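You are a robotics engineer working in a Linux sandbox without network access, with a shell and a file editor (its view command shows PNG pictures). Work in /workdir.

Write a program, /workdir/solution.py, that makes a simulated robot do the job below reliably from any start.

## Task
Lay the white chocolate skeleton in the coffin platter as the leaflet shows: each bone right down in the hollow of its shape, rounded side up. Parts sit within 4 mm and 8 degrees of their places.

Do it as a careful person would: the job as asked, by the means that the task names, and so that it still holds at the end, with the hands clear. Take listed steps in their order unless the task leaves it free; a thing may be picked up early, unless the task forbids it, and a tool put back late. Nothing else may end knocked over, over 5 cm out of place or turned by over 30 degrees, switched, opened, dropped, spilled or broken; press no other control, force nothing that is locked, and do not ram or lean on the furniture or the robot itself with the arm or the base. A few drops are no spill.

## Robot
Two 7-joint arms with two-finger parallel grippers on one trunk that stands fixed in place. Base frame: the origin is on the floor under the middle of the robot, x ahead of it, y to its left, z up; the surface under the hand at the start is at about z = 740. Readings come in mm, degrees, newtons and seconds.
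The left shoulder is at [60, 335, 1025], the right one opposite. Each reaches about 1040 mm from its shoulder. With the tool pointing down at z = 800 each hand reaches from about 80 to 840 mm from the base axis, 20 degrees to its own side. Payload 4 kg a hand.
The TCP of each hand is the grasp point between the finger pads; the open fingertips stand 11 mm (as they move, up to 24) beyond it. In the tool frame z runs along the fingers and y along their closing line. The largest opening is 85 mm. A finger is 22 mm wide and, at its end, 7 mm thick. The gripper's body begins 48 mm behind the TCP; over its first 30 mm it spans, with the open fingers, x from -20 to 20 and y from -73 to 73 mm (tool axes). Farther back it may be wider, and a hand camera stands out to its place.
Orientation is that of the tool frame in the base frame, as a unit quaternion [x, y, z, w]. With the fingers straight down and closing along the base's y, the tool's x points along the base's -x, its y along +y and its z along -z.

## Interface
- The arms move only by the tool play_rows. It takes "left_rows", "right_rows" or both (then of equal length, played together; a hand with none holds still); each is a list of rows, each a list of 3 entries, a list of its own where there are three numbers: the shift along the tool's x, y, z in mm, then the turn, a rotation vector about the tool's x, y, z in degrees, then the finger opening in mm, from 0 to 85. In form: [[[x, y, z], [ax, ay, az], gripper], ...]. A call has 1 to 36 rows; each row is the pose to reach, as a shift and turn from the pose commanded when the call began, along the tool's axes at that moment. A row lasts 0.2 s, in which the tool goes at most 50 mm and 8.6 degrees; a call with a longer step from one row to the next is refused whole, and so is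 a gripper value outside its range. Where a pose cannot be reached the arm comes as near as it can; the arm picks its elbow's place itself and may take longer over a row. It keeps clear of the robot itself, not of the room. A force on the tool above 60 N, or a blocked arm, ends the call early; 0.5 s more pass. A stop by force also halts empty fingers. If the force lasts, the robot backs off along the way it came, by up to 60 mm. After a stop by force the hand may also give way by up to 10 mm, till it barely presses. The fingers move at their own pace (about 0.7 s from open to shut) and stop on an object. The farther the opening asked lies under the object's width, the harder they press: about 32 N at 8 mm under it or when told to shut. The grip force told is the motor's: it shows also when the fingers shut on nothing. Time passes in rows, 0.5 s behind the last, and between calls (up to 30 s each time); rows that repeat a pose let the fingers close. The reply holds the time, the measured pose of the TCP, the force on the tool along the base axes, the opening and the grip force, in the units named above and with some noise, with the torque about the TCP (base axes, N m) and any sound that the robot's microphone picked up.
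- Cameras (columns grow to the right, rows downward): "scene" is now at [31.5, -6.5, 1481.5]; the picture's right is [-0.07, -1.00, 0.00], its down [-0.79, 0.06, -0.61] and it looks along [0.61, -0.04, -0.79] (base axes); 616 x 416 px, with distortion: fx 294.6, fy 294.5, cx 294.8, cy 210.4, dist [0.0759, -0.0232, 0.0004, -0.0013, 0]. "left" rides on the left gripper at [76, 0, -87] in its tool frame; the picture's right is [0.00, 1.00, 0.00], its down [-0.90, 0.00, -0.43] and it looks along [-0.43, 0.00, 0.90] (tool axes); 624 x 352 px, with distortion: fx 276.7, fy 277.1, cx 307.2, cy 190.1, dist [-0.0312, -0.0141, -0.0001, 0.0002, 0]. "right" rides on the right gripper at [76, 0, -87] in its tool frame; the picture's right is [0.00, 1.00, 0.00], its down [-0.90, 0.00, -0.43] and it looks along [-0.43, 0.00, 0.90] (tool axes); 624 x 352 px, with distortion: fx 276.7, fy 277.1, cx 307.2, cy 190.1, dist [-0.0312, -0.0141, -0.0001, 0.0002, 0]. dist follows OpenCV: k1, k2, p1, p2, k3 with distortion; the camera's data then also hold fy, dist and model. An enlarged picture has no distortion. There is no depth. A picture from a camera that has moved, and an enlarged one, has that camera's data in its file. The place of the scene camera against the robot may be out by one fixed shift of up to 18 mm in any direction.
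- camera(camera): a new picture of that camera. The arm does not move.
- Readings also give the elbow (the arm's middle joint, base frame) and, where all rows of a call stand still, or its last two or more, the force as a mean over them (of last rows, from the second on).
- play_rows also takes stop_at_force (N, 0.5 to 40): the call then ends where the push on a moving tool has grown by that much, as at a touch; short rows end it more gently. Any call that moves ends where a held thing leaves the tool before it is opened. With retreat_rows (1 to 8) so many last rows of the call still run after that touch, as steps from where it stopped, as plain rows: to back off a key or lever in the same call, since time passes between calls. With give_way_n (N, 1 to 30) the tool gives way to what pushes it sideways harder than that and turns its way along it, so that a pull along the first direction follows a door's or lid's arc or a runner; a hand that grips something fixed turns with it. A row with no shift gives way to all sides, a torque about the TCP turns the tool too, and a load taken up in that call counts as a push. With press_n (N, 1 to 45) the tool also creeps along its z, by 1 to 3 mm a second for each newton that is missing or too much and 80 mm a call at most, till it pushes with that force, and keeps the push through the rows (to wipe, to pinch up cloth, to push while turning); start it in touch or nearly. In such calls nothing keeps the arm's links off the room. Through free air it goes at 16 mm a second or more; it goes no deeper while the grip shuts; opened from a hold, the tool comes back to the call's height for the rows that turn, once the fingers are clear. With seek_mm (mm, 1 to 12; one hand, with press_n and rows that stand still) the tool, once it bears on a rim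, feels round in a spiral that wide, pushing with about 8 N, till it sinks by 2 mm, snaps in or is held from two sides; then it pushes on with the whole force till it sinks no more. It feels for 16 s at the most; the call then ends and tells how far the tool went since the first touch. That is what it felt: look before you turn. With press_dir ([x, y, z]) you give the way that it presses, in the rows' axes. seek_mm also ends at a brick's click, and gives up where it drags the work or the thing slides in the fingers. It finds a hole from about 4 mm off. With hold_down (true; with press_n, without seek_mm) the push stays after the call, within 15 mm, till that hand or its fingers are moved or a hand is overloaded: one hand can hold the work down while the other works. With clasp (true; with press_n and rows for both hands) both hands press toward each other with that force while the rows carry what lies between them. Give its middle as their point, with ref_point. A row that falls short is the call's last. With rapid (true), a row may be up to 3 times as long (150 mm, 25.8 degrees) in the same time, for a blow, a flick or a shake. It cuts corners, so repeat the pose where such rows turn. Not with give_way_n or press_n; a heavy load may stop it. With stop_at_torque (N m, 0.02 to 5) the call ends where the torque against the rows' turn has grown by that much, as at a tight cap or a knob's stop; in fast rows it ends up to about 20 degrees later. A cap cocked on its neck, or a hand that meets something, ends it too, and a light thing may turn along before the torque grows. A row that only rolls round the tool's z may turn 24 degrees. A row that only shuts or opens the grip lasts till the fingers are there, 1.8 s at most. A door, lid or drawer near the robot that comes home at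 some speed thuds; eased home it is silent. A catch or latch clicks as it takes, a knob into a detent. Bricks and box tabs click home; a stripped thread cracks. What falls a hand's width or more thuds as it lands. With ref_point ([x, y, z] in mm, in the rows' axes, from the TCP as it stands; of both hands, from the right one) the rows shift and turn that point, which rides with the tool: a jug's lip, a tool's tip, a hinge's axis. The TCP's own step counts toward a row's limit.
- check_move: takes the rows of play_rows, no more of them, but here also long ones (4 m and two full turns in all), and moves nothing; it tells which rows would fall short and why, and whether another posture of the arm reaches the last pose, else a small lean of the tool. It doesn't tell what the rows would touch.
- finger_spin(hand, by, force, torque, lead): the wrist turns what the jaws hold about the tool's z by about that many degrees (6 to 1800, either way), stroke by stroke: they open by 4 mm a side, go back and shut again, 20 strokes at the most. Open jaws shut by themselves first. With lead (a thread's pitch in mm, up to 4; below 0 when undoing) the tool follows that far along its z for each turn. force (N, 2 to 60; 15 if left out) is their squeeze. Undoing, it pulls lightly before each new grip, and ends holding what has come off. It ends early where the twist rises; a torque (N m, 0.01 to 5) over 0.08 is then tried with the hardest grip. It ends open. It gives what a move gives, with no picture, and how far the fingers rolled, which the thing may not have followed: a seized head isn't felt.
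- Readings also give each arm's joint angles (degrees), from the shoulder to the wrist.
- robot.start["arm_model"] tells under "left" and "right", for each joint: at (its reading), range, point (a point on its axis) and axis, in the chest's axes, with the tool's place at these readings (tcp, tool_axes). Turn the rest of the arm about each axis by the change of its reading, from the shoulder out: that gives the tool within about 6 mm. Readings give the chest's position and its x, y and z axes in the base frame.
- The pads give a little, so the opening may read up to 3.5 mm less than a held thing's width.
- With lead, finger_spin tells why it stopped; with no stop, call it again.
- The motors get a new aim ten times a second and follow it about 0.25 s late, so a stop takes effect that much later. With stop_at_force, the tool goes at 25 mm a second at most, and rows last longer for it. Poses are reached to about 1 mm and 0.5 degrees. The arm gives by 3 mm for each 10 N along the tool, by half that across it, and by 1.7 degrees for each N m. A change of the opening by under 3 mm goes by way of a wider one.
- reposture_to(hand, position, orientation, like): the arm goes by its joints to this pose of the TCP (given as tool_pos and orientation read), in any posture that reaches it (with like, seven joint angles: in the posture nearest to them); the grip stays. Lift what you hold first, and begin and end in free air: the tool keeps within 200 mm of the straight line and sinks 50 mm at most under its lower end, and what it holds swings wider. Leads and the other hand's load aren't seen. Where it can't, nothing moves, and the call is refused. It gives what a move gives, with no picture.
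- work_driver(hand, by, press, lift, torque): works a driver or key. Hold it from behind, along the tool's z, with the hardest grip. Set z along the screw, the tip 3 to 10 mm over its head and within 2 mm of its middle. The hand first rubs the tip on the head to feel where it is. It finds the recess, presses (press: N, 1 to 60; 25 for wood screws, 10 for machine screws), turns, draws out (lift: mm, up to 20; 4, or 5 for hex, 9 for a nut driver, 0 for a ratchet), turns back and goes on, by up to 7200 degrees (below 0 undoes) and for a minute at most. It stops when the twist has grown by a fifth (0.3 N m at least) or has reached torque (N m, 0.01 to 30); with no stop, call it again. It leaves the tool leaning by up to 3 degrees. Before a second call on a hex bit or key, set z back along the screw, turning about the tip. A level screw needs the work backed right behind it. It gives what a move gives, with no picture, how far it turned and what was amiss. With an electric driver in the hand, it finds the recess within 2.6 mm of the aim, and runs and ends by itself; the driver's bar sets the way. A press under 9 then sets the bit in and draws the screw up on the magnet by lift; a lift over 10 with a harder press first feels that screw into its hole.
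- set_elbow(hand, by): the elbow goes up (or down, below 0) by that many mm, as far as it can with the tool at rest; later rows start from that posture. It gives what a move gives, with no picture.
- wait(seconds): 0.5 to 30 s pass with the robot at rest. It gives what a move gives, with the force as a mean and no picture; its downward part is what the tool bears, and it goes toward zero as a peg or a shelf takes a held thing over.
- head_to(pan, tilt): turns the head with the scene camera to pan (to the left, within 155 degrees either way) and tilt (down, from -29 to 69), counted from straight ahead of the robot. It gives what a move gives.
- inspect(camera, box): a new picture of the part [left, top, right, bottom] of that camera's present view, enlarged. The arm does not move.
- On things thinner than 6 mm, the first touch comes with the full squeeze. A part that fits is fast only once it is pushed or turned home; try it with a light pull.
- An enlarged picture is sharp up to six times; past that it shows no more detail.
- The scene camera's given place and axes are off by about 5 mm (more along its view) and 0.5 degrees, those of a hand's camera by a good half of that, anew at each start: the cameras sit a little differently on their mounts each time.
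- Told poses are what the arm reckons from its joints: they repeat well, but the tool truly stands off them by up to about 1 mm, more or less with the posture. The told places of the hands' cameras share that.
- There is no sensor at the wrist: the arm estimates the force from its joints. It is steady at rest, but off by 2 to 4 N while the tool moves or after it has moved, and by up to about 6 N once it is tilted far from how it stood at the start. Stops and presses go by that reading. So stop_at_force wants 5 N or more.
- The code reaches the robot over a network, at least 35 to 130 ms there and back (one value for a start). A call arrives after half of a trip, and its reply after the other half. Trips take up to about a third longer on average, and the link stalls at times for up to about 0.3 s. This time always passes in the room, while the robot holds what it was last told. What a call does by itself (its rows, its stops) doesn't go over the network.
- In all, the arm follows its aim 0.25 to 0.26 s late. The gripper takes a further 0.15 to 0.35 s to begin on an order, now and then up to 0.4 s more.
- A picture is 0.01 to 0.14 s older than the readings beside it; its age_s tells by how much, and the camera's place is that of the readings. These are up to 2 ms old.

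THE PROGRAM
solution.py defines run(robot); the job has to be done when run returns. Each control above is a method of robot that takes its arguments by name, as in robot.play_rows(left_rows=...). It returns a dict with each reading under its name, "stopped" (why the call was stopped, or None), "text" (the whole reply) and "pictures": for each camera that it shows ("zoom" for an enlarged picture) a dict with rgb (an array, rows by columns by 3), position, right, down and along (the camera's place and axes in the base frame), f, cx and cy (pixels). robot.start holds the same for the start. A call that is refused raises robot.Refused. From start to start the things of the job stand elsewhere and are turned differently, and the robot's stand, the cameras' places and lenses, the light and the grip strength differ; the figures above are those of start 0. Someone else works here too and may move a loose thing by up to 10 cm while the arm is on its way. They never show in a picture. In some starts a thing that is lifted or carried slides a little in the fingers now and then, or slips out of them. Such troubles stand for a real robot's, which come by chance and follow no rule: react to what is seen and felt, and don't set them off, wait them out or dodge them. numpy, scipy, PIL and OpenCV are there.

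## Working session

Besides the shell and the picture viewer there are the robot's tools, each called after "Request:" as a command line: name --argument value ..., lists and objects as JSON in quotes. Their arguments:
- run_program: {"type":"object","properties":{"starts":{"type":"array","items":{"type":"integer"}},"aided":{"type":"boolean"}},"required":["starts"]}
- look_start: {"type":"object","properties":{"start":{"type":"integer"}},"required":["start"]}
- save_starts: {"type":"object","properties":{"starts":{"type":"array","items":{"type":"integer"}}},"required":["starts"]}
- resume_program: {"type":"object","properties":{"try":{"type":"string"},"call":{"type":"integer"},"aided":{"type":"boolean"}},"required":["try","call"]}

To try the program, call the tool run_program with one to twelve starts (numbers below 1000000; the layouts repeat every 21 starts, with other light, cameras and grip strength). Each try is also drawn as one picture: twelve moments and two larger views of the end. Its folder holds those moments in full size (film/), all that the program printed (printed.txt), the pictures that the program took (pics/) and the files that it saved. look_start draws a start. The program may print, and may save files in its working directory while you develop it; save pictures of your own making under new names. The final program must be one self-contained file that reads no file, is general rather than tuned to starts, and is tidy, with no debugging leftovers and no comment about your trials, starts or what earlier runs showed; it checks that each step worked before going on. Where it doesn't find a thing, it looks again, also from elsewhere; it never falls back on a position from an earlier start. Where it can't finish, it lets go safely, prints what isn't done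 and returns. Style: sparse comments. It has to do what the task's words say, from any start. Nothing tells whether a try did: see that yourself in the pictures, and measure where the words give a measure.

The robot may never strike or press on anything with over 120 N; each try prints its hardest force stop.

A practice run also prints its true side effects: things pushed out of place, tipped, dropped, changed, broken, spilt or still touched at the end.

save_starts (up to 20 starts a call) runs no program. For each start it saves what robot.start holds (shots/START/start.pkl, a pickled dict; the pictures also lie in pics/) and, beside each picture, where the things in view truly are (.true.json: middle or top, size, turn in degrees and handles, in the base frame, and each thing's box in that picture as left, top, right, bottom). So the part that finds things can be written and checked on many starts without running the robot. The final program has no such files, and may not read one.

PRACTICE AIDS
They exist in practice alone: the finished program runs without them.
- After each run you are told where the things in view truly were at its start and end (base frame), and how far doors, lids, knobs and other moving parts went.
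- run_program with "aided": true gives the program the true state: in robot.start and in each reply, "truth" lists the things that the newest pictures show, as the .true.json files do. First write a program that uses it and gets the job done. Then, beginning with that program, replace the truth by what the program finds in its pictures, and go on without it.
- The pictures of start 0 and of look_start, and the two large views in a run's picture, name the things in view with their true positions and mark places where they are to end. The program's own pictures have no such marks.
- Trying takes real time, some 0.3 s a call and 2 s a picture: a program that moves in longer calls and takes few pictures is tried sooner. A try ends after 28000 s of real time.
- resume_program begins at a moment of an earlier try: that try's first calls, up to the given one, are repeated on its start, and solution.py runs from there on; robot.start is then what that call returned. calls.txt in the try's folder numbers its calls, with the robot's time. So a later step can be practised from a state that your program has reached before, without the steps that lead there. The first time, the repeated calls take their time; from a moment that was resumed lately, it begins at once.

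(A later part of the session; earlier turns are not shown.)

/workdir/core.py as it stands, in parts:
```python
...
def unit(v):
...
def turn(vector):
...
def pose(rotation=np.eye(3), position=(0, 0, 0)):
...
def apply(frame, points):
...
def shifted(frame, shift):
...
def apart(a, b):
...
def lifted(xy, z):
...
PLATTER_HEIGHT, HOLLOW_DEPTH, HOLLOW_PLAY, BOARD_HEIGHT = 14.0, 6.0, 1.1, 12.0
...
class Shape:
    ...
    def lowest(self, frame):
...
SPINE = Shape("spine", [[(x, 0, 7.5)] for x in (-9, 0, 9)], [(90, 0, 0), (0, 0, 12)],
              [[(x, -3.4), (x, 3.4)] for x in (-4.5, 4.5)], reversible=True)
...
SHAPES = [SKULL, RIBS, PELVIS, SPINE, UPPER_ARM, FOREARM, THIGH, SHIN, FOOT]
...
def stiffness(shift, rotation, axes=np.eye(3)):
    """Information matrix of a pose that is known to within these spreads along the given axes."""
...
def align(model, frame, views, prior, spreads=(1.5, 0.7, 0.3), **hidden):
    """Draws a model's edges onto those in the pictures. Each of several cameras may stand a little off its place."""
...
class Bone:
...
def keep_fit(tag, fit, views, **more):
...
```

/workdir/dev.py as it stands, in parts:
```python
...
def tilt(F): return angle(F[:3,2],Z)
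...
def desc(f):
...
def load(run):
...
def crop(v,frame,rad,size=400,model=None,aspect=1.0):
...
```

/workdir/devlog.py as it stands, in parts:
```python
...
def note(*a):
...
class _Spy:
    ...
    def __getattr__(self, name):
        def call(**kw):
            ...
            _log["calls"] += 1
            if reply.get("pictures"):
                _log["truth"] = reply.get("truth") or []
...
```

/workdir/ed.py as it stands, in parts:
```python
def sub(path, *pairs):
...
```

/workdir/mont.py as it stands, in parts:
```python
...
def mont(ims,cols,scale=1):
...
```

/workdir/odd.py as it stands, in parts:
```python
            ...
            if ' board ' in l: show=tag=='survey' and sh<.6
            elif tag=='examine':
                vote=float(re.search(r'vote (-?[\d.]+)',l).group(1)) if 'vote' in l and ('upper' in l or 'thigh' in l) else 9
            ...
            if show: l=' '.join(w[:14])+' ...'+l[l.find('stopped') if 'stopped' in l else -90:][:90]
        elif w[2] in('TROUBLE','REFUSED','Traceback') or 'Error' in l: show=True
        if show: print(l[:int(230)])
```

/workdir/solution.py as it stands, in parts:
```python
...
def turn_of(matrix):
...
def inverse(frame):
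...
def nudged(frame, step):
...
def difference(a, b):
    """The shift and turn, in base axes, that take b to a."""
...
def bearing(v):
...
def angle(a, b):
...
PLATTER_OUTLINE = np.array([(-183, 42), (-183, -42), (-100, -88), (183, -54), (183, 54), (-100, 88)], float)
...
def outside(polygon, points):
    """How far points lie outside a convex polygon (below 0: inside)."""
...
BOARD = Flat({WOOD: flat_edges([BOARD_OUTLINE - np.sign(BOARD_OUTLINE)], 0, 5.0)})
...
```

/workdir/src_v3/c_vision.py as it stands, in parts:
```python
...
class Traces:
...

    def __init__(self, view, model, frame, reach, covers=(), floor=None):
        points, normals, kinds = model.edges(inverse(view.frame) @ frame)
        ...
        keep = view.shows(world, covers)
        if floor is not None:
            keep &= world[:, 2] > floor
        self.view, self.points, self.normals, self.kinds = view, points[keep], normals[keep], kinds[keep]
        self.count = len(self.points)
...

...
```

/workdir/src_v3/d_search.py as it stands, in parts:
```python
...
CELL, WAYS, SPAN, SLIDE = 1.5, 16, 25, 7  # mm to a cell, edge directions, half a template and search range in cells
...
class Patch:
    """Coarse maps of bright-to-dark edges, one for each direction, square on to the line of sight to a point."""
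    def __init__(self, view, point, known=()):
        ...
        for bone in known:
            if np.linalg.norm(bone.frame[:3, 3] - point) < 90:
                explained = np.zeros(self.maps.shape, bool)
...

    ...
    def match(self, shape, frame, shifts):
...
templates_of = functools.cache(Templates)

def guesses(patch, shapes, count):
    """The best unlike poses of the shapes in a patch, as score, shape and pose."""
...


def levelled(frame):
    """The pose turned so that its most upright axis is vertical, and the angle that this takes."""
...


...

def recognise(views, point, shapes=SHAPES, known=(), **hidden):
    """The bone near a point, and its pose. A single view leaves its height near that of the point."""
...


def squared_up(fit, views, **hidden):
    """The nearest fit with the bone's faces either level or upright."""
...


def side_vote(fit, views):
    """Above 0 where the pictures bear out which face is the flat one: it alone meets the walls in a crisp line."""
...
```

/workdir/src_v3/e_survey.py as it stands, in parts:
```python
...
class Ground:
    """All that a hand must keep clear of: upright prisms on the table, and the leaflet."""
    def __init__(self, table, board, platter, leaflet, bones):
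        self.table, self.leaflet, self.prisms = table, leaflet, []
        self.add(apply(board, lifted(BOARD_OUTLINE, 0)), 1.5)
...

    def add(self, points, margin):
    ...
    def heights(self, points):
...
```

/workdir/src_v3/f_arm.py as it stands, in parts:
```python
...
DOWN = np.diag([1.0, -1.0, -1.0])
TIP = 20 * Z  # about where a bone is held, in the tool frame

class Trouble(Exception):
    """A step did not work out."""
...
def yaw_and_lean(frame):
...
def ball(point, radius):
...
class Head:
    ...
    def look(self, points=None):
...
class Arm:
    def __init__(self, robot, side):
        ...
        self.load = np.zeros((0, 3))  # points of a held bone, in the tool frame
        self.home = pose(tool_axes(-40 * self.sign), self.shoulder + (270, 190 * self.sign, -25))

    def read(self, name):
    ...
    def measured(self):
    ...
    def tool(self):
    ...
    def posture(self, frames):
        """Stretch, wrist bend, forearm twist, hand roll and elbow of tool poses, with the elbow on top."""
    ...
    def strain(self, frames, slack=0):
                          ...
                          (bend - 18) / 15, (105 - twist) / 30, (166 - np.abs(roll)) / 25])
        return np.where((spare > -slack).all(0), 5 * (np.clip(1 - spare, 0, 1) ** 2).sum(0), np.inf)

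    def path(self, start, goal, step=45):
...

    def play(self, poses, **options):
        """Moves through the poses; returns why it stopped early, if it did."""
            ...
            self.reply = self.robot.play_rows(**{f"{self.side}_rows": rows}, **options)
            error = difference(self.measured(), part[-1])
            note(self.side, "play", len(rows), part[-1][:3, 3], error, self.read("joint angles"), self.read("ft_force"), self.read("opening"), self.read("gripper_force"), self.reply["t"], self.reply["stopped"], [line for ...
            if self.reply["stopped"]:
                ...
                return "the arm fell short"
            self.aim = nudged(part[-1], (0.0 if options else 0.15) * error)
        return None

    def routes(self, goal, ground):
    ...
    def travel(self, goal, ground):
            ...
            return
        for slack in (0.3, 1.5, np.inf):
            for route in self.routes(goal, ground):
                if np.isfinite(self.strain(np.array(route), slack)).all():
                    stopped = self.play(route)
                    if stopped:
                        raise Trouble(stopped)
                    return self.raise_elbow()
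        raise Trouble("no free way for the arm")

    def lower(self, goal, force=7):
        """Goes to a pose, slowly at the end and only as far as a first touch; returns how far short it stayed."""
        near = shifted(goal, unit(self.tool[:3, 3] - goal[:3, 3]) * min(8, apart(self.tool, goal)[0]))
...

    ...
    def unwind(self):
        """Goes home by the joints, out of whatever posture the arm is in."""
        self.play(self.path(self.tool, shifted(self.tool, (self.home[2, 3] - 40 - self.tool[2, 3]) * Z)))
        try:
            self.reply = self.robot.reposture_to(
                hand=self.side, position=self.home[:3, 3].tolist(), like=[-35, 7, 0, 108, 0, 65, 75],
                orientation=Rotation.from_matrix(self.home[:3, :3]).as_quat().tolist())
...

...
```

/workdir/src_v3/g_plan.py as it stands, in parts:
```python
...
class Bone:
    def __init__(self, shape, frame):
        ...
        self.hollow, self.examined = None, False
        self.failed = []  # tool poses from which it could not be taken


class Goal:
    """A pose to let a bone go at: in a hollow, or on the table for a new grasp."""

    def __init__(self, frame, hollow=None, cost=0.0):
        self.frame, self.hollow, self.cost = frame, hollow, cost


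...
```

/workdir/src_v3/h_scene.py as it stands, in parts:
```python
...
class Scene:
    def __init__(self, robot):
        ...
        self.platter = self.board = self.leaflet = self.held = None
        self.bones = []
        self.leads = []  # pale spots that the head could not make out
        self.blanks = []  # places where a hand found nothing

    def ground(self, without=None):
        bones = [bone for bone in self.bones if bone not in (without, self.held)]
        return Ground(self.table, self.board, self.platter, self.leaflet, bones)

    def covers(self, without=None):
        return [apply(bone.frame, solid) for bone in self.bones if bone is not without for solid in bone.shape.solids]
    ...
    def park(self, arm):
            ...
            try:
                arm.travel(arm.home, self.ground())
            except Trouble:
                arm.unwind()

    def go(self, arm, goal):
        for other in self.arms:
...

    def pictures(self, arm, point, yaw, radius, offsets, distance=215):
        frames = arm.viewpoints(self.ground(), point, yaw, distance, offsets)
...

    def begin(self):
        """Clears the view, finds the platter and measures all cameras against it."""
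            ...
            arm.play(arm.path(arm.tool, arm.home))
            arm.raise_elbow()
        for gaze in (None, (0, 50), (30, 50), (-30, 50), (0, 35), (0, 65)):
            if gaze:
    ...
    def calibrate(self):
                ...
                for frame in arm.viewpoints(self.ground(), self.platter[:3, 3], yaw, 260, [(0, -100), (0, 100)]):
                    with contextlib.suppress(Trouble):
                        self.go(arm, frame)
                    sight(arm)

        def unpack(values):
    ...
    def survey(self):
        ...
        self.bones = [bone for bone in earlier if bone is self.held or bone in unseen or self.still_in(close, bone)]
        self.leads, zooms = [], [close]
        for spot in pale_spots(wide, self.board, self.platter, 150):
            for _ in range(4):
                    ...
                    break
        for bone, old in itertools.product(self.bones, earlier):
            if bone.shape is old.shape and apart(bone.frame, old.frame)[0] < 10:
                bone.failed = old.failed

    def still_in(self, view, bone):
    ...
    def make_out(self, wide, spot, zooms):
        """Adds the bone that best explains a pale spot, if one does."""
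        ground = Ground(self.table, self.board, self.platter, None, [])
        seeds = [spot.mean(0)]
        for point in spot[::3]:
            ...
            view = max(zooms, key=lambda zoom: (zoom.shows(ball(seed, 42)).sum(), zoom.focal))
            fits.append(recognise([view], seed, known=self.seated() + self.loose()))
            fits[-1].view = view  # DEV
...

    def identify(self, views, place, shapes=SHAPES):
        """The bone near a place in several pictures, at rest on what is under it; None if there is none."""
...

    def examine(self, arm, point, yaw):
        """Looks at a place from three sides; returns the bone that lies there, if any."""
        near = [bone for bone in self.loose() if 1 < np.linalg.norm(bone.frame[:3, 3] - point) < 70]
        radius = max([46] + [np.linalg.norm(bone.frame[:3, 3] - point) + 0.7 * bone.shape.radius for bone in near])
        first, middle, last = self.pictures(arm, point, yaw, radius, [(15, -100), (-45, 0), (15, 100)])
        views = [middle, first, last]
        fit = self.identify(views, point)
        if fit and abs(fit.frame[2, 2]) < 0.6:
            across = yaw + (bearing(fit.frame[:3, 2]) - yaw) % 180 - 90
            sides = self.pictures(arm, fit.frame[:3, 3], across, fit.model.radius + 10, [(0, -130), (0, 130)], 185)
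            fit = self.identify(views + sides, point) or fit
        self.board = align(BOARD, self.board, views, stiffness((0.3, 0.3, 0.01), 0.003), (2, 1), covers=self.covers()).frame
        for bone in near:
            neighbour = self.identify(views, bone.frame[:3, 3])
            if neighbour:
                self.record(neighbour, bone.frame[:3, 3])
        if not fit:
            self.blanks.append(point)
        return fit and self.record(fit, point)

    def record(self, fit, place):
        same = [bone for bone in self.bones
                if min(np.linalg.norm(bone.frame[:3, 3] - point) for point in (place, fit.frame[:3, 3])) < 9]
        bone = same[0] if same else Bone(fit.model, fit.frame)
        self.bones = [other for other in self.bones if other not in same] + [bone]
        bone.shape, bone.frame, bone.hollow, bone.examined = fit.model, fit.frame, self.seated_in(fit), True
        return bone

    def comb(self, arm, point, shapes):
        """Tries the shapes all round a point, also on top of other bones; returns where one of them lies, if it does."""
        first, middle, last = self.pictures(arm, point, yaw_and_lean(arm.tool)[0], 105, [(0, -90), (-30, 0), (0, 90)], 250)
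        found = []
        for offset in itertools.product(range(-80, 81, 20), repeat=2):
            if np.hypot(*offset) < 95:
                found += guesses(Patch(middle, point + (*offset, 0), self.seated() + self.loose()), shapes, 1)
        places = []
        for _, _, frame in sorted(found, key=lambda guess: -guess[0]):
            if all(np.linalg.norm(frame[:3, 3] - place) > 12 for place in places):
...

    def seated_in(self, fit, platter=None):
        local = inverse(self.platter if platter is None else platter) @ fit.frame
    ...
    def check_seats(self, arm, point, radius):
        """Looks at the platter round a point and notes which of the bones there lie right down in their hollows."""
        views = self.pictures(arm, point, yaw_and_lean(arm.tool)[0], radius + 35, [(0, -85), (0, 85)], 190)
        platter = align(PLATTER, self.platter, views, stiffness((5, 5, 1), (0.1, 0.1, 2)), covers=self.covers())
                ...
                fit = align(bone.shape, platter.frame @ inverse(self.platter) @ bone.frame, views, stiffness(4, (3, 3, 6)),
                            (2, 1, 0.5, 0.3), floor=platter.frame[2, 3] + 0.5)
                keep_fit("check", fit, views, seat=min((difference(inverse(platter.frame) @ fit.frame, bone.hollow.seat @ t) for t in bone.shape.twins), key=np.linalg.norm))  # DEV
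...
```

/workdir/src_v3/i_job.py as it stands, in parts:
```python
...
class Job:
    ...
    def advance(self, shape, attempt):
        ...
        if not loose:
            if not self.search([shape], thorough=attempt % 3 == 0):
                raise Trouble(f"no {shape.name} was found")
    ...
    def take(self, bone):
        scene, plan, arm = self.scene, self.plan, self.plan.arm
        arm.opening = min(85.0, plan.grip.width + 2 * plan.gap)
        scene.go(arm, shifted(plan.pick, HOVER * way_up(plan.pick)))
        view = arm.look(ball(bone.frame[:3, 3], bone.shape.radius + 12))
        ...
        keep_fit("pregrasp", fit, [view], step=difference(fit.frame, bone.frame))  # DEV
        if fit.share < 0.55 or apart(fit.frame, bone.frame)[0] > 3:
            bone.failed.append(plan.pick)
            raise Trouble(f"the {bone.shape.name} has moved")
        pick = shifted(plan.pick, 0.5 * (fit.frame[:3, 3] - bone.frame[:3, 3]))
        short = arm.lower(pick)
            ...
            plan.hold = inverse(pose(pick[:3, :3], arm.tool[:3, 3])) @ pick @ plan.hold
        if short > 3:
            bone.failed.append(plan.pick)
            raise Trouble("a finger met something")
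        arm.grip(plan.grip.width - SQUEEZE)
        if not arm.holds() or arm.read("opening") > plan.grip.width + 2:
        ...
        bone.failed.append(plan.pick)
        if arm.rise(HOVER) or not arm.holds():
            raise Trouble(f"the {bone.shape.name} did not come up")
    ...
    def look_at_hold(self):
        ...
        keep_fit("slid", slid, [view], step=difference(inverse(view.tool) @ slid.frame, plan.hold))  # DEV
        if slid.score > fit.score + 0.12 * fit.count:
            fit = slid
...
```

```bash
cd /workdir && cat ed.py && cat > e1.py <<'EOF'
from ed import sub
sub('d_search.py',
('def guesses(patch', 'def levelled'),
'''def guesses(patch, shapes):
    """The best unlike poses of each shape in a patch, as score, shape and pose."""
    side = 2 * SLIDE + 1
    windows = np.lib.stride_tricks.sliding_window_view(patch.maps, (side, side), (1, 2)).reshape(-1, side * side)
    found = []
    for shape in shapes:
        templates = templates_of(shape)
        scores = templates.table @ windows
        best = scores.max(1)
        for rank in range(6):
            index = best.argmax()
            row, column = divmod(scores[index].argmax(), side)
            rotation = templates.rotations[index]
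            place = ((column - SLIDE) * CELL, (row - SLIDE) * CELL, patch.distance)
            found.append((best[index] * (1 - 0.04 * rank), shape, patch.frame @ pose(rotation, place)))
            for twin in shape.twins:
                best[(templates.rotations * (rotation @ twin[:3, :3])).sum((1, 2)) > 2.45] = -9
    return found


''',
('def recognise(', 'def squared_up'),
'''def resting(shape, frame, eye, ground):
    """The pose moved along the line of sight till the bone lies on what is under it."""
    ray = frame[:3, 3] - eye
    for _ in range(2):
        level = np.median(ground.heights(apply(frame, shape.skin)))
        frame = shifted(frame, ray / ray[2] * (level - shape.lowest(frame)))
    return frame


def buried(fit, ground):
    skin = apply(fit.frame, fit.model.skin)
    return np.mean(ground.heights(skin) > skin[:, 2] + 1) > 0.5


def first_fits(views, seeds, shapes, ground):
    """Shapes and poses to start from: the best guesses round the seeds, at the depths that are likely."""
    found = [(*guess, index) for index, seed in enumerate(seeds)
             for guess in guesses(Patch(views[0], seed, ground.bones), shapes)]
    found.sort(key=lambda guess: -guess[0])
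    chosen, patches = [], {}
    for _, shape, frame, index in found:
        alike = [apart(frame, other) for model, other in chosen if model is shape]
        if any(shift < 6 and spin < 20 for shift, spin in alike) or len(chosen) >= 14 and (alike or len(views) == 1):
            continue
        chosen.append((shape, frame))
        if len(views) > 1:
            if index not in patches:
                patches[index] = [Patch(view, seeds[index], ground.bones) for view in views[1:]]
            shifts = np.arange(-21, 21.1, 1.5)[:, None] * unit(frame[:3, 3] - views[0].eye)
            frame = shifted(frame, shifts[sum(patch.match(shape, frame, shifts) for patch in patches[index]).argmax()])
            yield shape, resting(shape, levelled(frame)[0], views[0].eye, ground)
        yield shape, frame


def recognise(views, seeds, ground, shapes=SHAPES, hints=(), **hidden):
    """The bone near one of the seeds that the ground does not have yet. A single view leaves its height much as it is."""
    loose = stiffness((10, 10, 10 if len(views) > 1 else 2), 12)

    def ranked(starts, spreads):
        fits = [align(shape, frame, views, loose, spreads, **hidden) for shape, frame in starts]
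        return sorted(fits, key=lambda fit: (buried(fit, ground), -fit.score))

    best, *others = ranked([*hints, *first_fits(views, seeds, shapes, ground)], (1.5, 0.8, 0.4))
    starts = []
    for fit in [best] + [fit for fit in others if fit.model is not best.model and fit.score > 0.4 * best.score][:1]:
        level, lean = levelled(fit.frame)
        frames = [fit.frame @ pose(turn(180 * axis)) for axis in (0 * X, X, Y, Z)]
        if lean < 25:
            frames += [level @ pose(turn(X * roll) @ turn(Z * spin)) for roll in (0, 90, 180, 270)
                       for spin in (0, 180)[:3 - len(fit.model.twins)]]
        starts += [(fit.model, frame) for frame in frames]
    fits = ranked(starts, (1.0, 0.5, 0.3))
    fits = ranked([(fit.model, fit.frame) for fit in (best, fits[0])], (0.5, 0.4, 0.3, 0.25)) + fits
    fits[0].rivals = fits + others  # DEV
    return fits[0]


''')
sub('e_survey.py', "self.table, self.leaflet, self.prisms = table, leaflet, []", "self.table, self.leaflet, self.bones, self.prisms = table, leaflet, bones, []")
sub('h_scene.py',
'''    def covers(self''', '''    def ground_of(self, bones):
        return Ground(self.table, self.board, self.platter, self.leaflet, bones)

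    def covers(self''',
'''        bones = [bone for bone in self.bones if bone not in (without, self.held)]
        return Ground(self.table, self.board, self.platter, self.leaflet, bones)
''', '''        return self.ground_of([bone for bone in self.bones if bone not in (without, self.held)])
''',
"        ground = Ground(self.table, self.board, self.platter, None, [])\n", "        ground = self.ground_of([])\n",
"recognise([view], seed, known=self.seated() + self.loose())", "recognise([view], [seed], self.ground())",
('    def identify(', '    def seated_in('),
'''    def identify(self, views, place, known, reach=1, shapes=SHAPES, hints=()):
        """The bone near a place in several pictures, other than the known ones; None if there is none."""
        ground = self.ground_of(known)
        floor = self.platter[2, 3] + 0.5 if self.over_platter(place) else None
        steps = np.array(list(itertools.product(range(-reach, reach + 1), repeat=2)))
        fit = recognise(views, place + lifted(2 * SLIDE * CELL * steps, 0), ground, shapes, hints, floor=floor)
        keep_fit("recognise", fit, views)  # DEV
        if fit.score < 20 + 0.22 * fit.count or buried(fit, ground):
            return None
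        level = np.ptp(ground.heights(apply(fit.frame, fit.model.skin))) == 0
        square = squared_up(fit, views, floor=floor)
        if square.score > (0.7 if level and floor is None else 0.96) * fit.score:
            fit = square
        if not fit.model.marks and side_vote(fit, views) < 0:
            fit = align(fit.model, fit.frame @ pose(turn(180 * X)), views, stiffness(2, 0.5), (0.6, 0.3), floor=floor)
        keep_fit("examine", fit, views, vote=side_vote(fit, views))  # DEV
        levels = self.table + np.cumsum([0, BOARD_HEIGHT, PLATTER_HEIGHT - HOLLOW_DEPTH, HOLLOW_DEPTH])
        drop = min(levels - fit.model.lowest(fit.frame), key=abs)
        if abs(drop) < 2.5:
            ray = fit.frame[:3, 3] - np.mean([view.eye for view in views], axis=0)
            fit.frame = shifted(fit.frame, ray * drop / ray[2])
        return fit

''')
EOF
python e1.py && ./build.sh && cat > t12.py <<'EOF'
# identify test on all recorded examine sets: t12.py SEED SPREAD RUN...
from t10 import *
import sys,core
seed=int(sys.argv[1]); spread=float(sys.argv[2])
last={}
def kf(tag,fit,views,**m): last[tag]=fit
core.keep_fit=kf
for run in sys.argv[3:]:
    rng=np.random.default_rng(seed)
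    V,F=load(run); seen=set(); ev=[]; t0=time.time(); n=0; false=[]
    for f in F:
        if f['tag']=='examine' and f['name']!='board' and f['views'][0] not in seen:
            seen.add(f['views'][0]); vs=[V[k] for k in f['views'][:3]]
            T=[t for t in vs[0].truth if 'choc' in t['name']]
            t=min(T,key=lambda t:np.linalg.norm(t['centre']-f['frame'][:3,3])); c=np.array(t['centre'])
            if np.linalg.norm(c-f['frame'][:3,3])>35 or c[2]==768: continue
            s=scene_of(V,F,f['views'][0]); n+=1
            g=s.identify(vs,c+rng.uniform(-1,1,3)*[spread,spread,spread/2],s.bones); r=last['recognise']
            ev.append(round(r.score/max(r.count,1),2))
            if not g or ev[-1]<.45 or abs(tilt(g.frame)-t['tilt'])>3 or g.model.name not in t['name'] or np.abs(g.frame[:3,3]-c).max()>2.5: print(' ',f['views'],g and round(tilt(g.frame)),desc(r),g and round(side_vote(g,vs),1),t['name'][10:],t['centre'],t['yaw'],t['tilt'],flush=True)
            if g and n%3==0 and sorted(np.linalg.norm(u['centre']-c) for u in T+[{'centre':np.zeros(3)}])[1]>75:
                s.identify(vs,c,s.bones+[Bone(g.model,g.frame)]); r=last['recognise']; false.append((round(r.score/max(r.count,1),2),r.count))
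    print(run,n,round((time.time()-t0)/n,1),'s',[float(x) for x in sorted(ev)[:8]],'false',[(float(a),b) for a,b in sorted(false)[-3:]],flush=True)
EOF
export OMP_NUM_THREADS=1 OPENBLAS_NUM_THREADS=1; (python t12.py 0 20 011_start15 011_start13 011_start6 010_start19 > o1.txt 2>&1 &) ; python t12.py 0 20 011_start14 011_start17 010_start16 010_start11 > o2.txt 2>&1; sleep 30; cat o1.txt o2.txt
```

```text
def sub(path, *pairs):
    p='/workdir/src/'+path; s=open(p).read()
    for old,new in zip(pairs[::2],pairs[1::2]):
        if isinstance(old,tuple):
            a=s.index(old[0]); b=s.index(old[1],a+1) if old[1] else len(s); s=s[:a]+new+s[b:]
        else:
            assert s.count(old)==1,(s.count(old),old); s=s.replace(old,new)
    open(p,'w').write(s)
  [83, 82, 84] None upper [527.4 270.8 756.7] y-159.6 T74.1 sc61/344 sh0.64 | 2nd upper T100 52 None upper arm bone [527.0, 270.0, 757.0] -160.0 28
011_start15 32 3.7 s [0.18, 0.91, 0.92, 0.93, 0.96, 0.97, 0.98, 0.99] false [(-0.06, 458), (-0.02, 494), (0.21, 419)]
  [71, 70, 72] 84 spine [427.5  15.8 748.1] y-42.7 T84.4 sc273/277 sh0.97 | 2nd spine T91 138 0.0 spine [428.0, 14.0, 747.0] 137.0 90
011_start13 29 3.5 s [0.76, 0.92, 0.94, 0.94, 0.95, 0.95, 0.96, 0.97] false [(-0.01, 319), (0.06, 476), (0.16, 484)]
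  [105, 104, 106] 0 upper [519.  123.3 759.8] y51.6 T1.9 sc143/328 sh0.75 | 2nd upper T175 126 8.7 upper arm bone [520.0, 123.0, 760.0] -128.0 0
011_start14 20 3.7 s [0.44, 0.5, 0.69, 0.9, 0.91, 0.94, 0.94, 0.95] false [(-0.19, 369), (0.1, 495), (0.21, 313)]
011_start17 22 3.5 s [0.66, 0.87, 0.92, 0.93, 0.95, 0.96, 0.99, 0.99] false [(-0.09, 457), (-0.06, 134), (-0.03, 424)]
010_start16 16 3.4 s [0.7, 0.75, 0.81, 0.83, 0.83, 0.85, 0.87, 0.91] false [(-0.14, 316), (-0.08, 559), (0.05, 452)]
010_start11 18 3.9 s [0.58, 0.68, 0.72, 0.78, 0.83, 0.84, 0.87, 0.89] false [(-0.24, 374), (-0.14, 331), (0.4, 218)]
```

```bash
cd /workdir && cat o1.txt | tail -n +5; cat > t11.py <<'EOF'
from t10 import *
V,F=load('011_start13'); vs=[V[n] for n in (71,70,72)]
s=scene_of(V,F,71); c=np.array([428.,14,747])
g=recognise(vs,[c],s.ground_of([])); q=squared_up(g,vs); print(desc(g),desc(q))
print([(f['tag'],f['views'],round(tilt(f['frame']),1)) for f in F if 71 in f['views']])
ims=[crop(v,g.frame,24,330) for v in vs]+[crop(V[73],g.frame,24,330)]+[crop(v,q.frame,24,330,SPINE) for v in vs]+[crop(V[73],q.frame,24,330,SPINE)]
V,F=load('011_start15'); vs=[V[n] for n in (83,82,84)]
f=[f for f in F if f['views'][0]==83][-1]
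ims+=[crop(v,f['frame'],30,330) for v in vs]
cv2.imwrite('pics/show.png',mont(ims,4,1))
EOF
python t11.py
```

```text
011_start6 22 4.1 s [0.84, 0.92, 0.97, 0.99, 0.99, 1.0, 1.0, 1.0] false [(-0.24, 221), (-0.19, 320), (0.22, 350)]
spine [427.4  15.6 747.3] y-42.7 T84.4 sc273/277 sh0.97 | 2nd foot T83 151 spine [427.7  16.  747.5] y-42.7 T90.0 sc188/278 sh0.82
[('recognise', [71, 70, 72], np.float64(84.8)), ('examine', [71, 70, 72], np.float64(84.8)), ('recognise', [71, 70, 72, 73, 74], np.float64(89.1)), ('examine', [71, 70, 72, 73, 74], np.float64(90.0))]
```

View /workdir/pics/show.png

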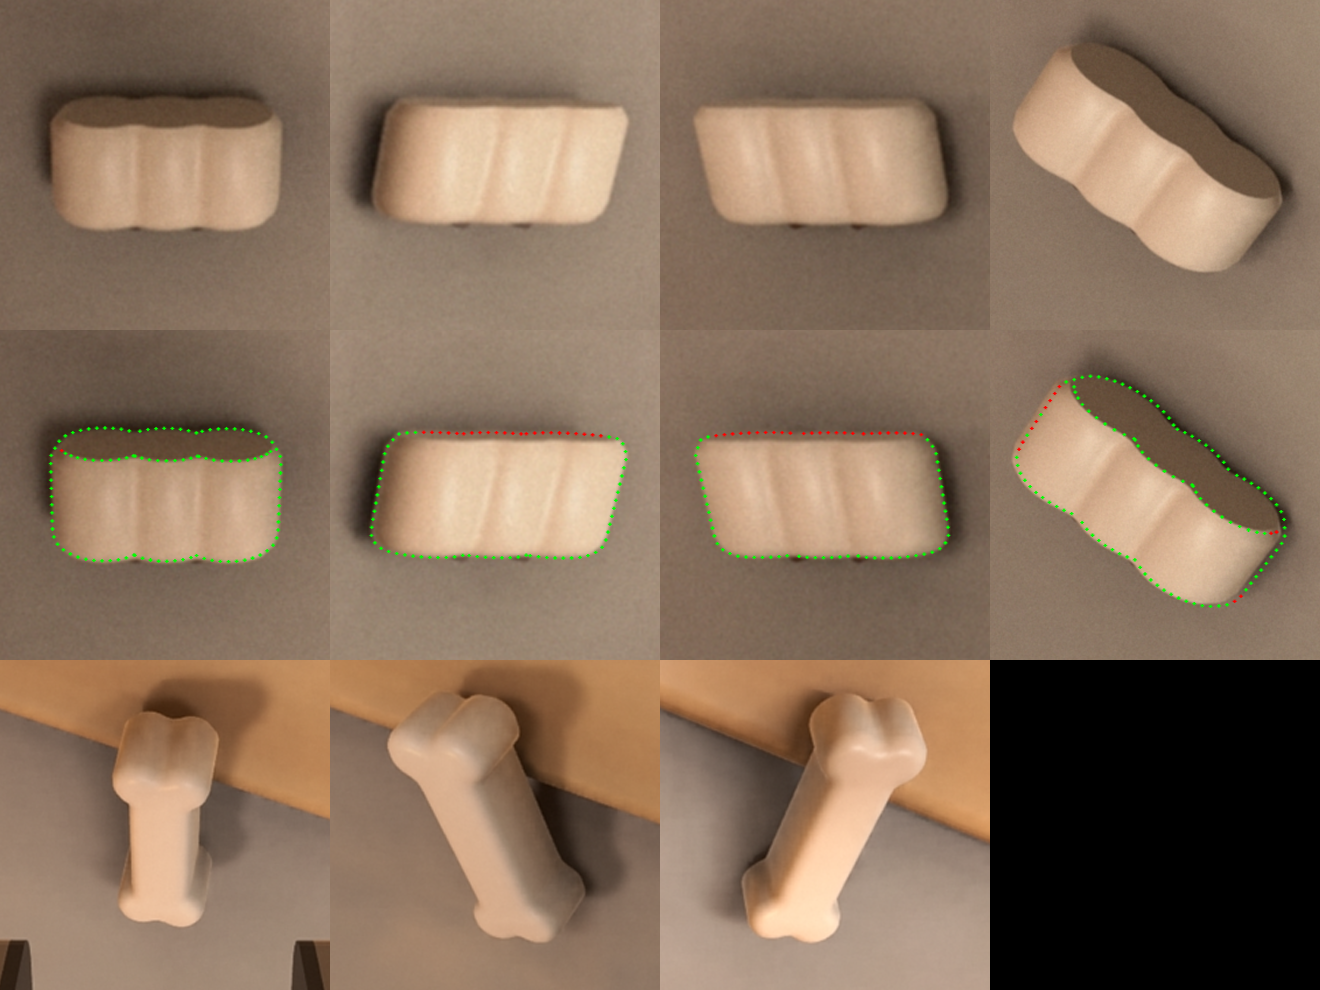

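```bash
cd /workdir && cat > e1.py <<'EOF'
from ed import sub
sub('c_vision.py', "covers=(), floor=None):", "covers=(), platter=None):",
'''        if floor is not None:
            keep &= world[:, 2] > floor
''', '''        if platter is not None:
            local = apply(inverse(platter), world)
            keep &= (local[:, 2] > 0.5) | (outside(PLATTER_OUTLINE, local) > 0)
''')
sub('d_search.py',
('        frames = [fit.frame @ pose(turn(180 * axis))', '    fits = ranked(starts'),
'''        for frame, roll, spin in itertools.product([fit.frame, level][:1 + int(3 < lean < 25)], (0, 90, 180, 270),
                                                   (0, 180)[:3 - len(fit.model.twins)]):
            starts.append((fit.model, frame @ pose(turn(X * roll) @ turn(Z * spin))))
''')
sub('g_plan.py', '''        self.failed = []  # tool poses from which it could not be taken
''', '''        self.failed = []  # tool poses from which it could not be taken

    @property
    def place(self):
        return self.frame[:3, 3]

    def distance(self, point):
        return np.linalg.norm(self.place - point)
''')
sub('h_scene.py',
('    def pictures(', '    def begin('),
'''    def pictures(self, arm, points, yaw, radius, offsets, distance=215):
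        """For each point, its pictures from the viewpoints round the first one; the steepest comes first."""
        frames = arm.viewpoints(self.ground(), points[0], yaw, distance, offsets)
        if not frames:
            raise Trouble("no place to look from")
        rounds = []
        for frame in frames:
            self.go(arm, frame)
            rounds.append([arm.look(ball(point, radius)) for point in points])
        rounds.sort(key=lambda views: angle(views[0].eye - points[0], Z))
        return [list(views) for views in zip(*rounds)]

''',
'''            arm.raise_elbow()
        for gaze''', '''            arm.unwind()
        for gaze''',
'''            try:
                arm.travel(arm.home, self.ground())
            except Trouble:
                arm.unwind()
''', '''            with contextlib.suppress(Trouble):
                arm.travel(arm.home, self.ground())
            arm.unwind()
''',
"        self.bones = []\n", "        self.bones, self.fresh = [], False\n",
"        self.leads, zooms = [], [close]\n", "        self.leads, self.fresh, zooms = [], True, [close]\n",
'''        floor = self.platter[2, 3] + 0.5 if self.over_platter(place) else None
''', '',
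"hints, floor=floor)", "hints, platter=self.platter)",
"squared_up(fit, views, floor=floor)", "squared_up(fit, views, platter=self.platter)",
"level and floor is None", "level and not self.over_platter(fit.frame[:3, 3])",
"stiffness(2, 0.5), (0.6, 0.3), floor=floor)", "stiffness(2, 0.5), (0.6, 0.3), platter=self.platter)",
"floor=platter.frame[2, 3] + 0.5)", "platter=platter.frame)",
"views = self.pictures(arm, point, yaw_and_lean(arm.tool)[0], radius + 35, [(0, -85), (0, 85)], 190)",
"views = self.pictures(arm, [point], yaw_and_lean(arm.tool)[0], radius + 35, [(0, -85), (0, 85)], 190)[0]",
'    def seated_in(',
'''    def examine(self, arm, point, yaw):
        """Looks at a place and the bones round it from three sides; returns the bone that lies there, if any."""
        near = sorted((bone for bone in self.loose() if bone.distance(point) < 70), key=lambda bone: bone.distance(point))
        places = [point] + [bone.place for bone in near if bone.distance(point) > 1]
        known, found = [bone for bone in self.bones if bone not in near], []
        pictures = self.pictures(arm, places, yaw, 52, [(15, -100), (-45, 0), (15, 100)])
        self.board = align(BOARD, self.board, pictures[0], stiffness((0.3, 0.3, 0.01), 0.003), (2, 1), covers=self.covers()).frame
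        for place, views in zip(places, pictures):
            hints = [(bone.shape, bone.frame) for bone in near if bone.distance(place) < 1]
            fit = self.identify(views, place, known + found, hints=hints)
            if fit and place is point and (abs(fit.frame[2, 2]) < 0.6 or fit.share < 0.75):
                across = yaw + (bearing(fit.frame[:3, 2]) - yaw) % 180 - 90 if abs(fit.frame[2, 2]) < 0.6 else yaw + 90
                views += self.pictures(arm, [fit.frame[:3, 3]], across, 46, [(0, -130), (0, 130)], 185)[0]
                fit = self.identify(views, fit.frame[:3, 3], known, hints=[(fit.model, fit.frame)])
            if fit:
                found.append(Bone(fit.model, fit.frame))
                found[-1].hollow, found[-1].examined = self.seated_in(fit), True
        unseen = [old for old in near if old.distance(point) > 1 and all(bone.distance(old.place) > 25 for bone in found)]
        self.replace_bones(known + found + unseen)
        there = [bone for bone in found if bone.distance(point) < 45]
        if not there:
            self.blanks.append(point)
        return min(there, key=lambda bone: bone.distance(point), default=None)

    def replace_bones(self, bones):
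        for bone, old in itertools.product(bones, self.bones):
            if bone.shape is old.shape and bone.distance(old.place) < 20:
                bone.failed = old.failed
        self.bones = bones

    def comb(self, arm, point, shapes):
        """Tries the shapes all round a point, also on top of other bones; returns where one of them lies, if it does."""
        views = self.pictures(arm, [point], yaw_and_lean(arm.tool)[0], 105, [(0, -90), (-30, 0), (0, 90)], 250)[0]
        fit = self.identify(views, point, self.bones, 4, shapes)
        return fit and fit.frame[:3, 3]

    def seated_in(''',
'''        for bone, old in itertools.product(self.bones, earlier):
            if bone.shape is old.shape and apart(bone.frame, old.frame)[0] < 10:
                bone.failed = old.failed
''', '''        self.recall(earlier)
''',
('        self.replace_bones(known', '        there = '), '''        self.bones, self.fresh = known + found + unseen, False
        self.recall(near)
''',
('    def replace_bones(', '    def comb('), '''    def recall(self, earlier):
        for bone, old in itertools.product(self.bones, earlier):
            if bone.shape is old.shape and bone.distance(old.place) < 20:
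                bone.failed = old.failed

''')
sub('f_arm.py',
"TIP = 20 * Z", "HOME_JOINTS = np.array([-35, 7, 0, 108, 0, 65, 75])\nTIP = 20 * Z",
"        self.home = pose(", "        self.unreached = []  # tool poses that the arm found no way to\n        self.home = pose(",
'''        return np.where((spare > -slack).all(0), 5 * (np.clip(1 - spare, 0, 1) ** 2).sum(0), np.inf)
''', '''        cost = 5 * (np.clip(1 - spare, 0, 1) ** 2).sum(0)
        for frame in self.unreached:
            cost = cost + 25 * ((((frames - frame) / [0.6, 0.6, 0.6, 60]) ** 2).sum((-2, -1)) < 1)
        return np.where((spare > -slack).all(0), cost, np.inf)
''',
('    def play(', '            error = difference'),
'''    def rows(self, poses):
        steps = [inverse(self.tool) @ frame for frame in poses]
        return {f"{self.side}_rows": [[step[:3, 3].round(3).tolist(), turn_of(step).round(3).tolist(), self.opening]
                                      for step in steps]}

    def reaches(self, route):
        return "fall short" not in self.robot.check_move(**self.rows(route[::-1 - len(route) // 36][::-1]))["text"]

    def play(self, poses, **options):
        """Moves through the poses; returns why it stopped early, if it did."""
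        for first in range(0, len(poses), 36):
            part = poses[first:first + 36]
            self.reply = self.robot.play_rows(**self.rows(part), **options)
            end = shifted(part[-1], -self.offset)
''',
"difference(self.measured(), part[-1])", "difference(self.measured(), end)",
'len(rows), part[-1][:3, 3]', 'len(part), end[:3, 3]',
"nudged(part[-1], (0.0", "nudged(end, (0.0",
('        for slack in (0.3, 1.5, np.inf):', '    def lower('),
'''        for slack in (0.3, 1.5, np.inf):
            easy = (route for route in self.routes(goal, ground) if np.isfinite(self.strain(np.array(route), slack)).all())
            for route in filter(self.reaches, itertools.islice(easy, 4)):
                stopped = self.play(route)
                if stopped:
                    raise Trouble(stopped)
                return self.raise_elbow()
        self.unreached.append(goal)
        raise Trouble("no free way for the arm")

''',
'''        """Goes home by the joints, out of whatever posture the arm is in."""
        self.play(self.path(self.tool, shifted(self.tool, (self.home[2, 3] - 40 - self.tool[2, 3]) * Z)))
''', '''        """Goes home by the joints, unless the arm is there and in its usual posture."""
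        if apart(self.tool, self.home)[0] < 10 and np.abs(self.read("joint angles") - HOME_JOINTS).max() < 60:
            return
        note("unwind", self.side, self.read("joint angles"))  # DEV
        self.play(self.path(self.tool, shifted(self.tool, max(0, self.home[2, 3] - 40 - self.tool[2, 3]) * Z)))
''',
"like=[-35, 7, 0, 108, 0, 65, 75]", "like=HOME_JOINTS.tolist()")
sub('i_job.py',
"            if not self.search([shape], thorough=attempt % 3 == 0):", "            if not (scene.fresh and self.search([shape], thorough=attempt > 3)):",
'''        arm.opening = min(85.0, plan.grip.width + 2 * plan.gap)
''', '''        bone.failed.append(plan.pick)
        arm.opening = min(85.0, plan.grip.width + 2 * plan.gap)
''',
'''        if fit.share < 0.55 or apart(fit.frame, bone.frame)[0] > 3:
            bone.failed.append(plan.pick)
''', '''        if fit.share < 0.45 or apart(fit.frame, bone.frame)[0] > 3:
''',
'''        if short > 3:
            bone.failed.append(plan.pick)
''', '''        if short > 3:
''',
'''            bone.failed.append(plan.pick)
            arm.grip(plan''', '''            arm.grip(plan''',
'''        bone.failed.append(plan.pick)
        if arm.rise''', '''        if arm.rise''',
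"fit.score + 0.12 * fit.count", "fit.score + 8 + 0.1 * fit.count")
import re
for f in ('h_scene.py','i_job.py'):
    s=open('src/'+f).read()
    s=re.sub(r'np\.linalg\.norm\(bone\.frame\[:3, 3\] - point\)','bone.distance(point)',s).replace('bone.frame[:3, 3]','bone.place')
    open('src/'+f,'w').write(s)
EOF
python e1.py && sed -i 's/            if reply.get("pictures"):/            if name == "check_move" and "fall short" in reply["text"]: note("REFUSED check", reply["text"][:200])\n&/' devlog.py && sed -i "s/w\[2\] in('TROUBLE',/w[2] in('unwind','TROUBLE',/; s/elif tag=='examine':/elif tag=='recognise': show=sh<.75\n            elif tag=='examine':/" odd.py && ./build.sh lim2.py && python -c "import solution" && python -m pyflakes solution.py; cat t8.py | head -30; grep -n "def finish" -A3 solution.py | head -3
```

```text
from t6 import *
def undist(p):
    K=np.array([[p['f'],0,p['cx']-.5],[0,p.get('fy',p['f']),p['cy']-.5],[0,0,1]])
    q=dict(p); q['rgb']=cv2.undistort(p['rgb'],K,np.array(p['dist'],float)); return q
if __name__=='__main__':
  ims=[]
  for s in map(int,sys.argv[1:]):
    st=pickle.load(open(f'shots/{s}/start.pkl','rb')); v=View(undist(st['pictures']['scene']))
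    P,B,L,bones=layout(s); t0=time.time()
    p=find_platter(v,766.)
    if p is None: print(s,'no platter'); continue
    b=find_board(v,p); l=find_leaflet(v,p,740.)
    im=cv2.resize(v.rgb[:,:,::-1],None,fx=2,fy=2,interpolation=cv2.INTER_CUBIC)
    def poly(f,o,c): cv2.polylines(im,[((v.project(apply(f,lifted(o,0)))+.5)*2).astype(np.int32)],True,c,1)
    poly(p,PLATTER_OUTLINE,(0,255,0))
    if b is not None: poly(b,BOARD_OUTLINE,(255,0,0))
    if l is not None: poly(l,LEAFLET_OUTLINE,(0,0,255))
    print(s,round(time.time()-t0,1),difference(p,P)[[0,1,5]], None if b is None else difference(b,B)[[0,1,5]], None if l is None else (l[:3,3]-p[:3,3]+P[:3,3]-B[:3,3],round(bearing(l[:3,1])-90)))
    c=(v.project(B[:3,3][None]+[60,0,30])[0]*2).astype(int)
    ims.append(label(im[max(0,c[1]-200):c[1]+170,max(0,c[0]-330):c[0]+330],str(s)))
  cv2.imwrite('pics/survey.png',mont(ims[:9],3,.85))
1781:    def finish(self):
1782-        """Sets down anything still held, takes the hands clear and tells what is not done."""
1783-        scene = self.scene
python3.13: No module named pyflakes
```

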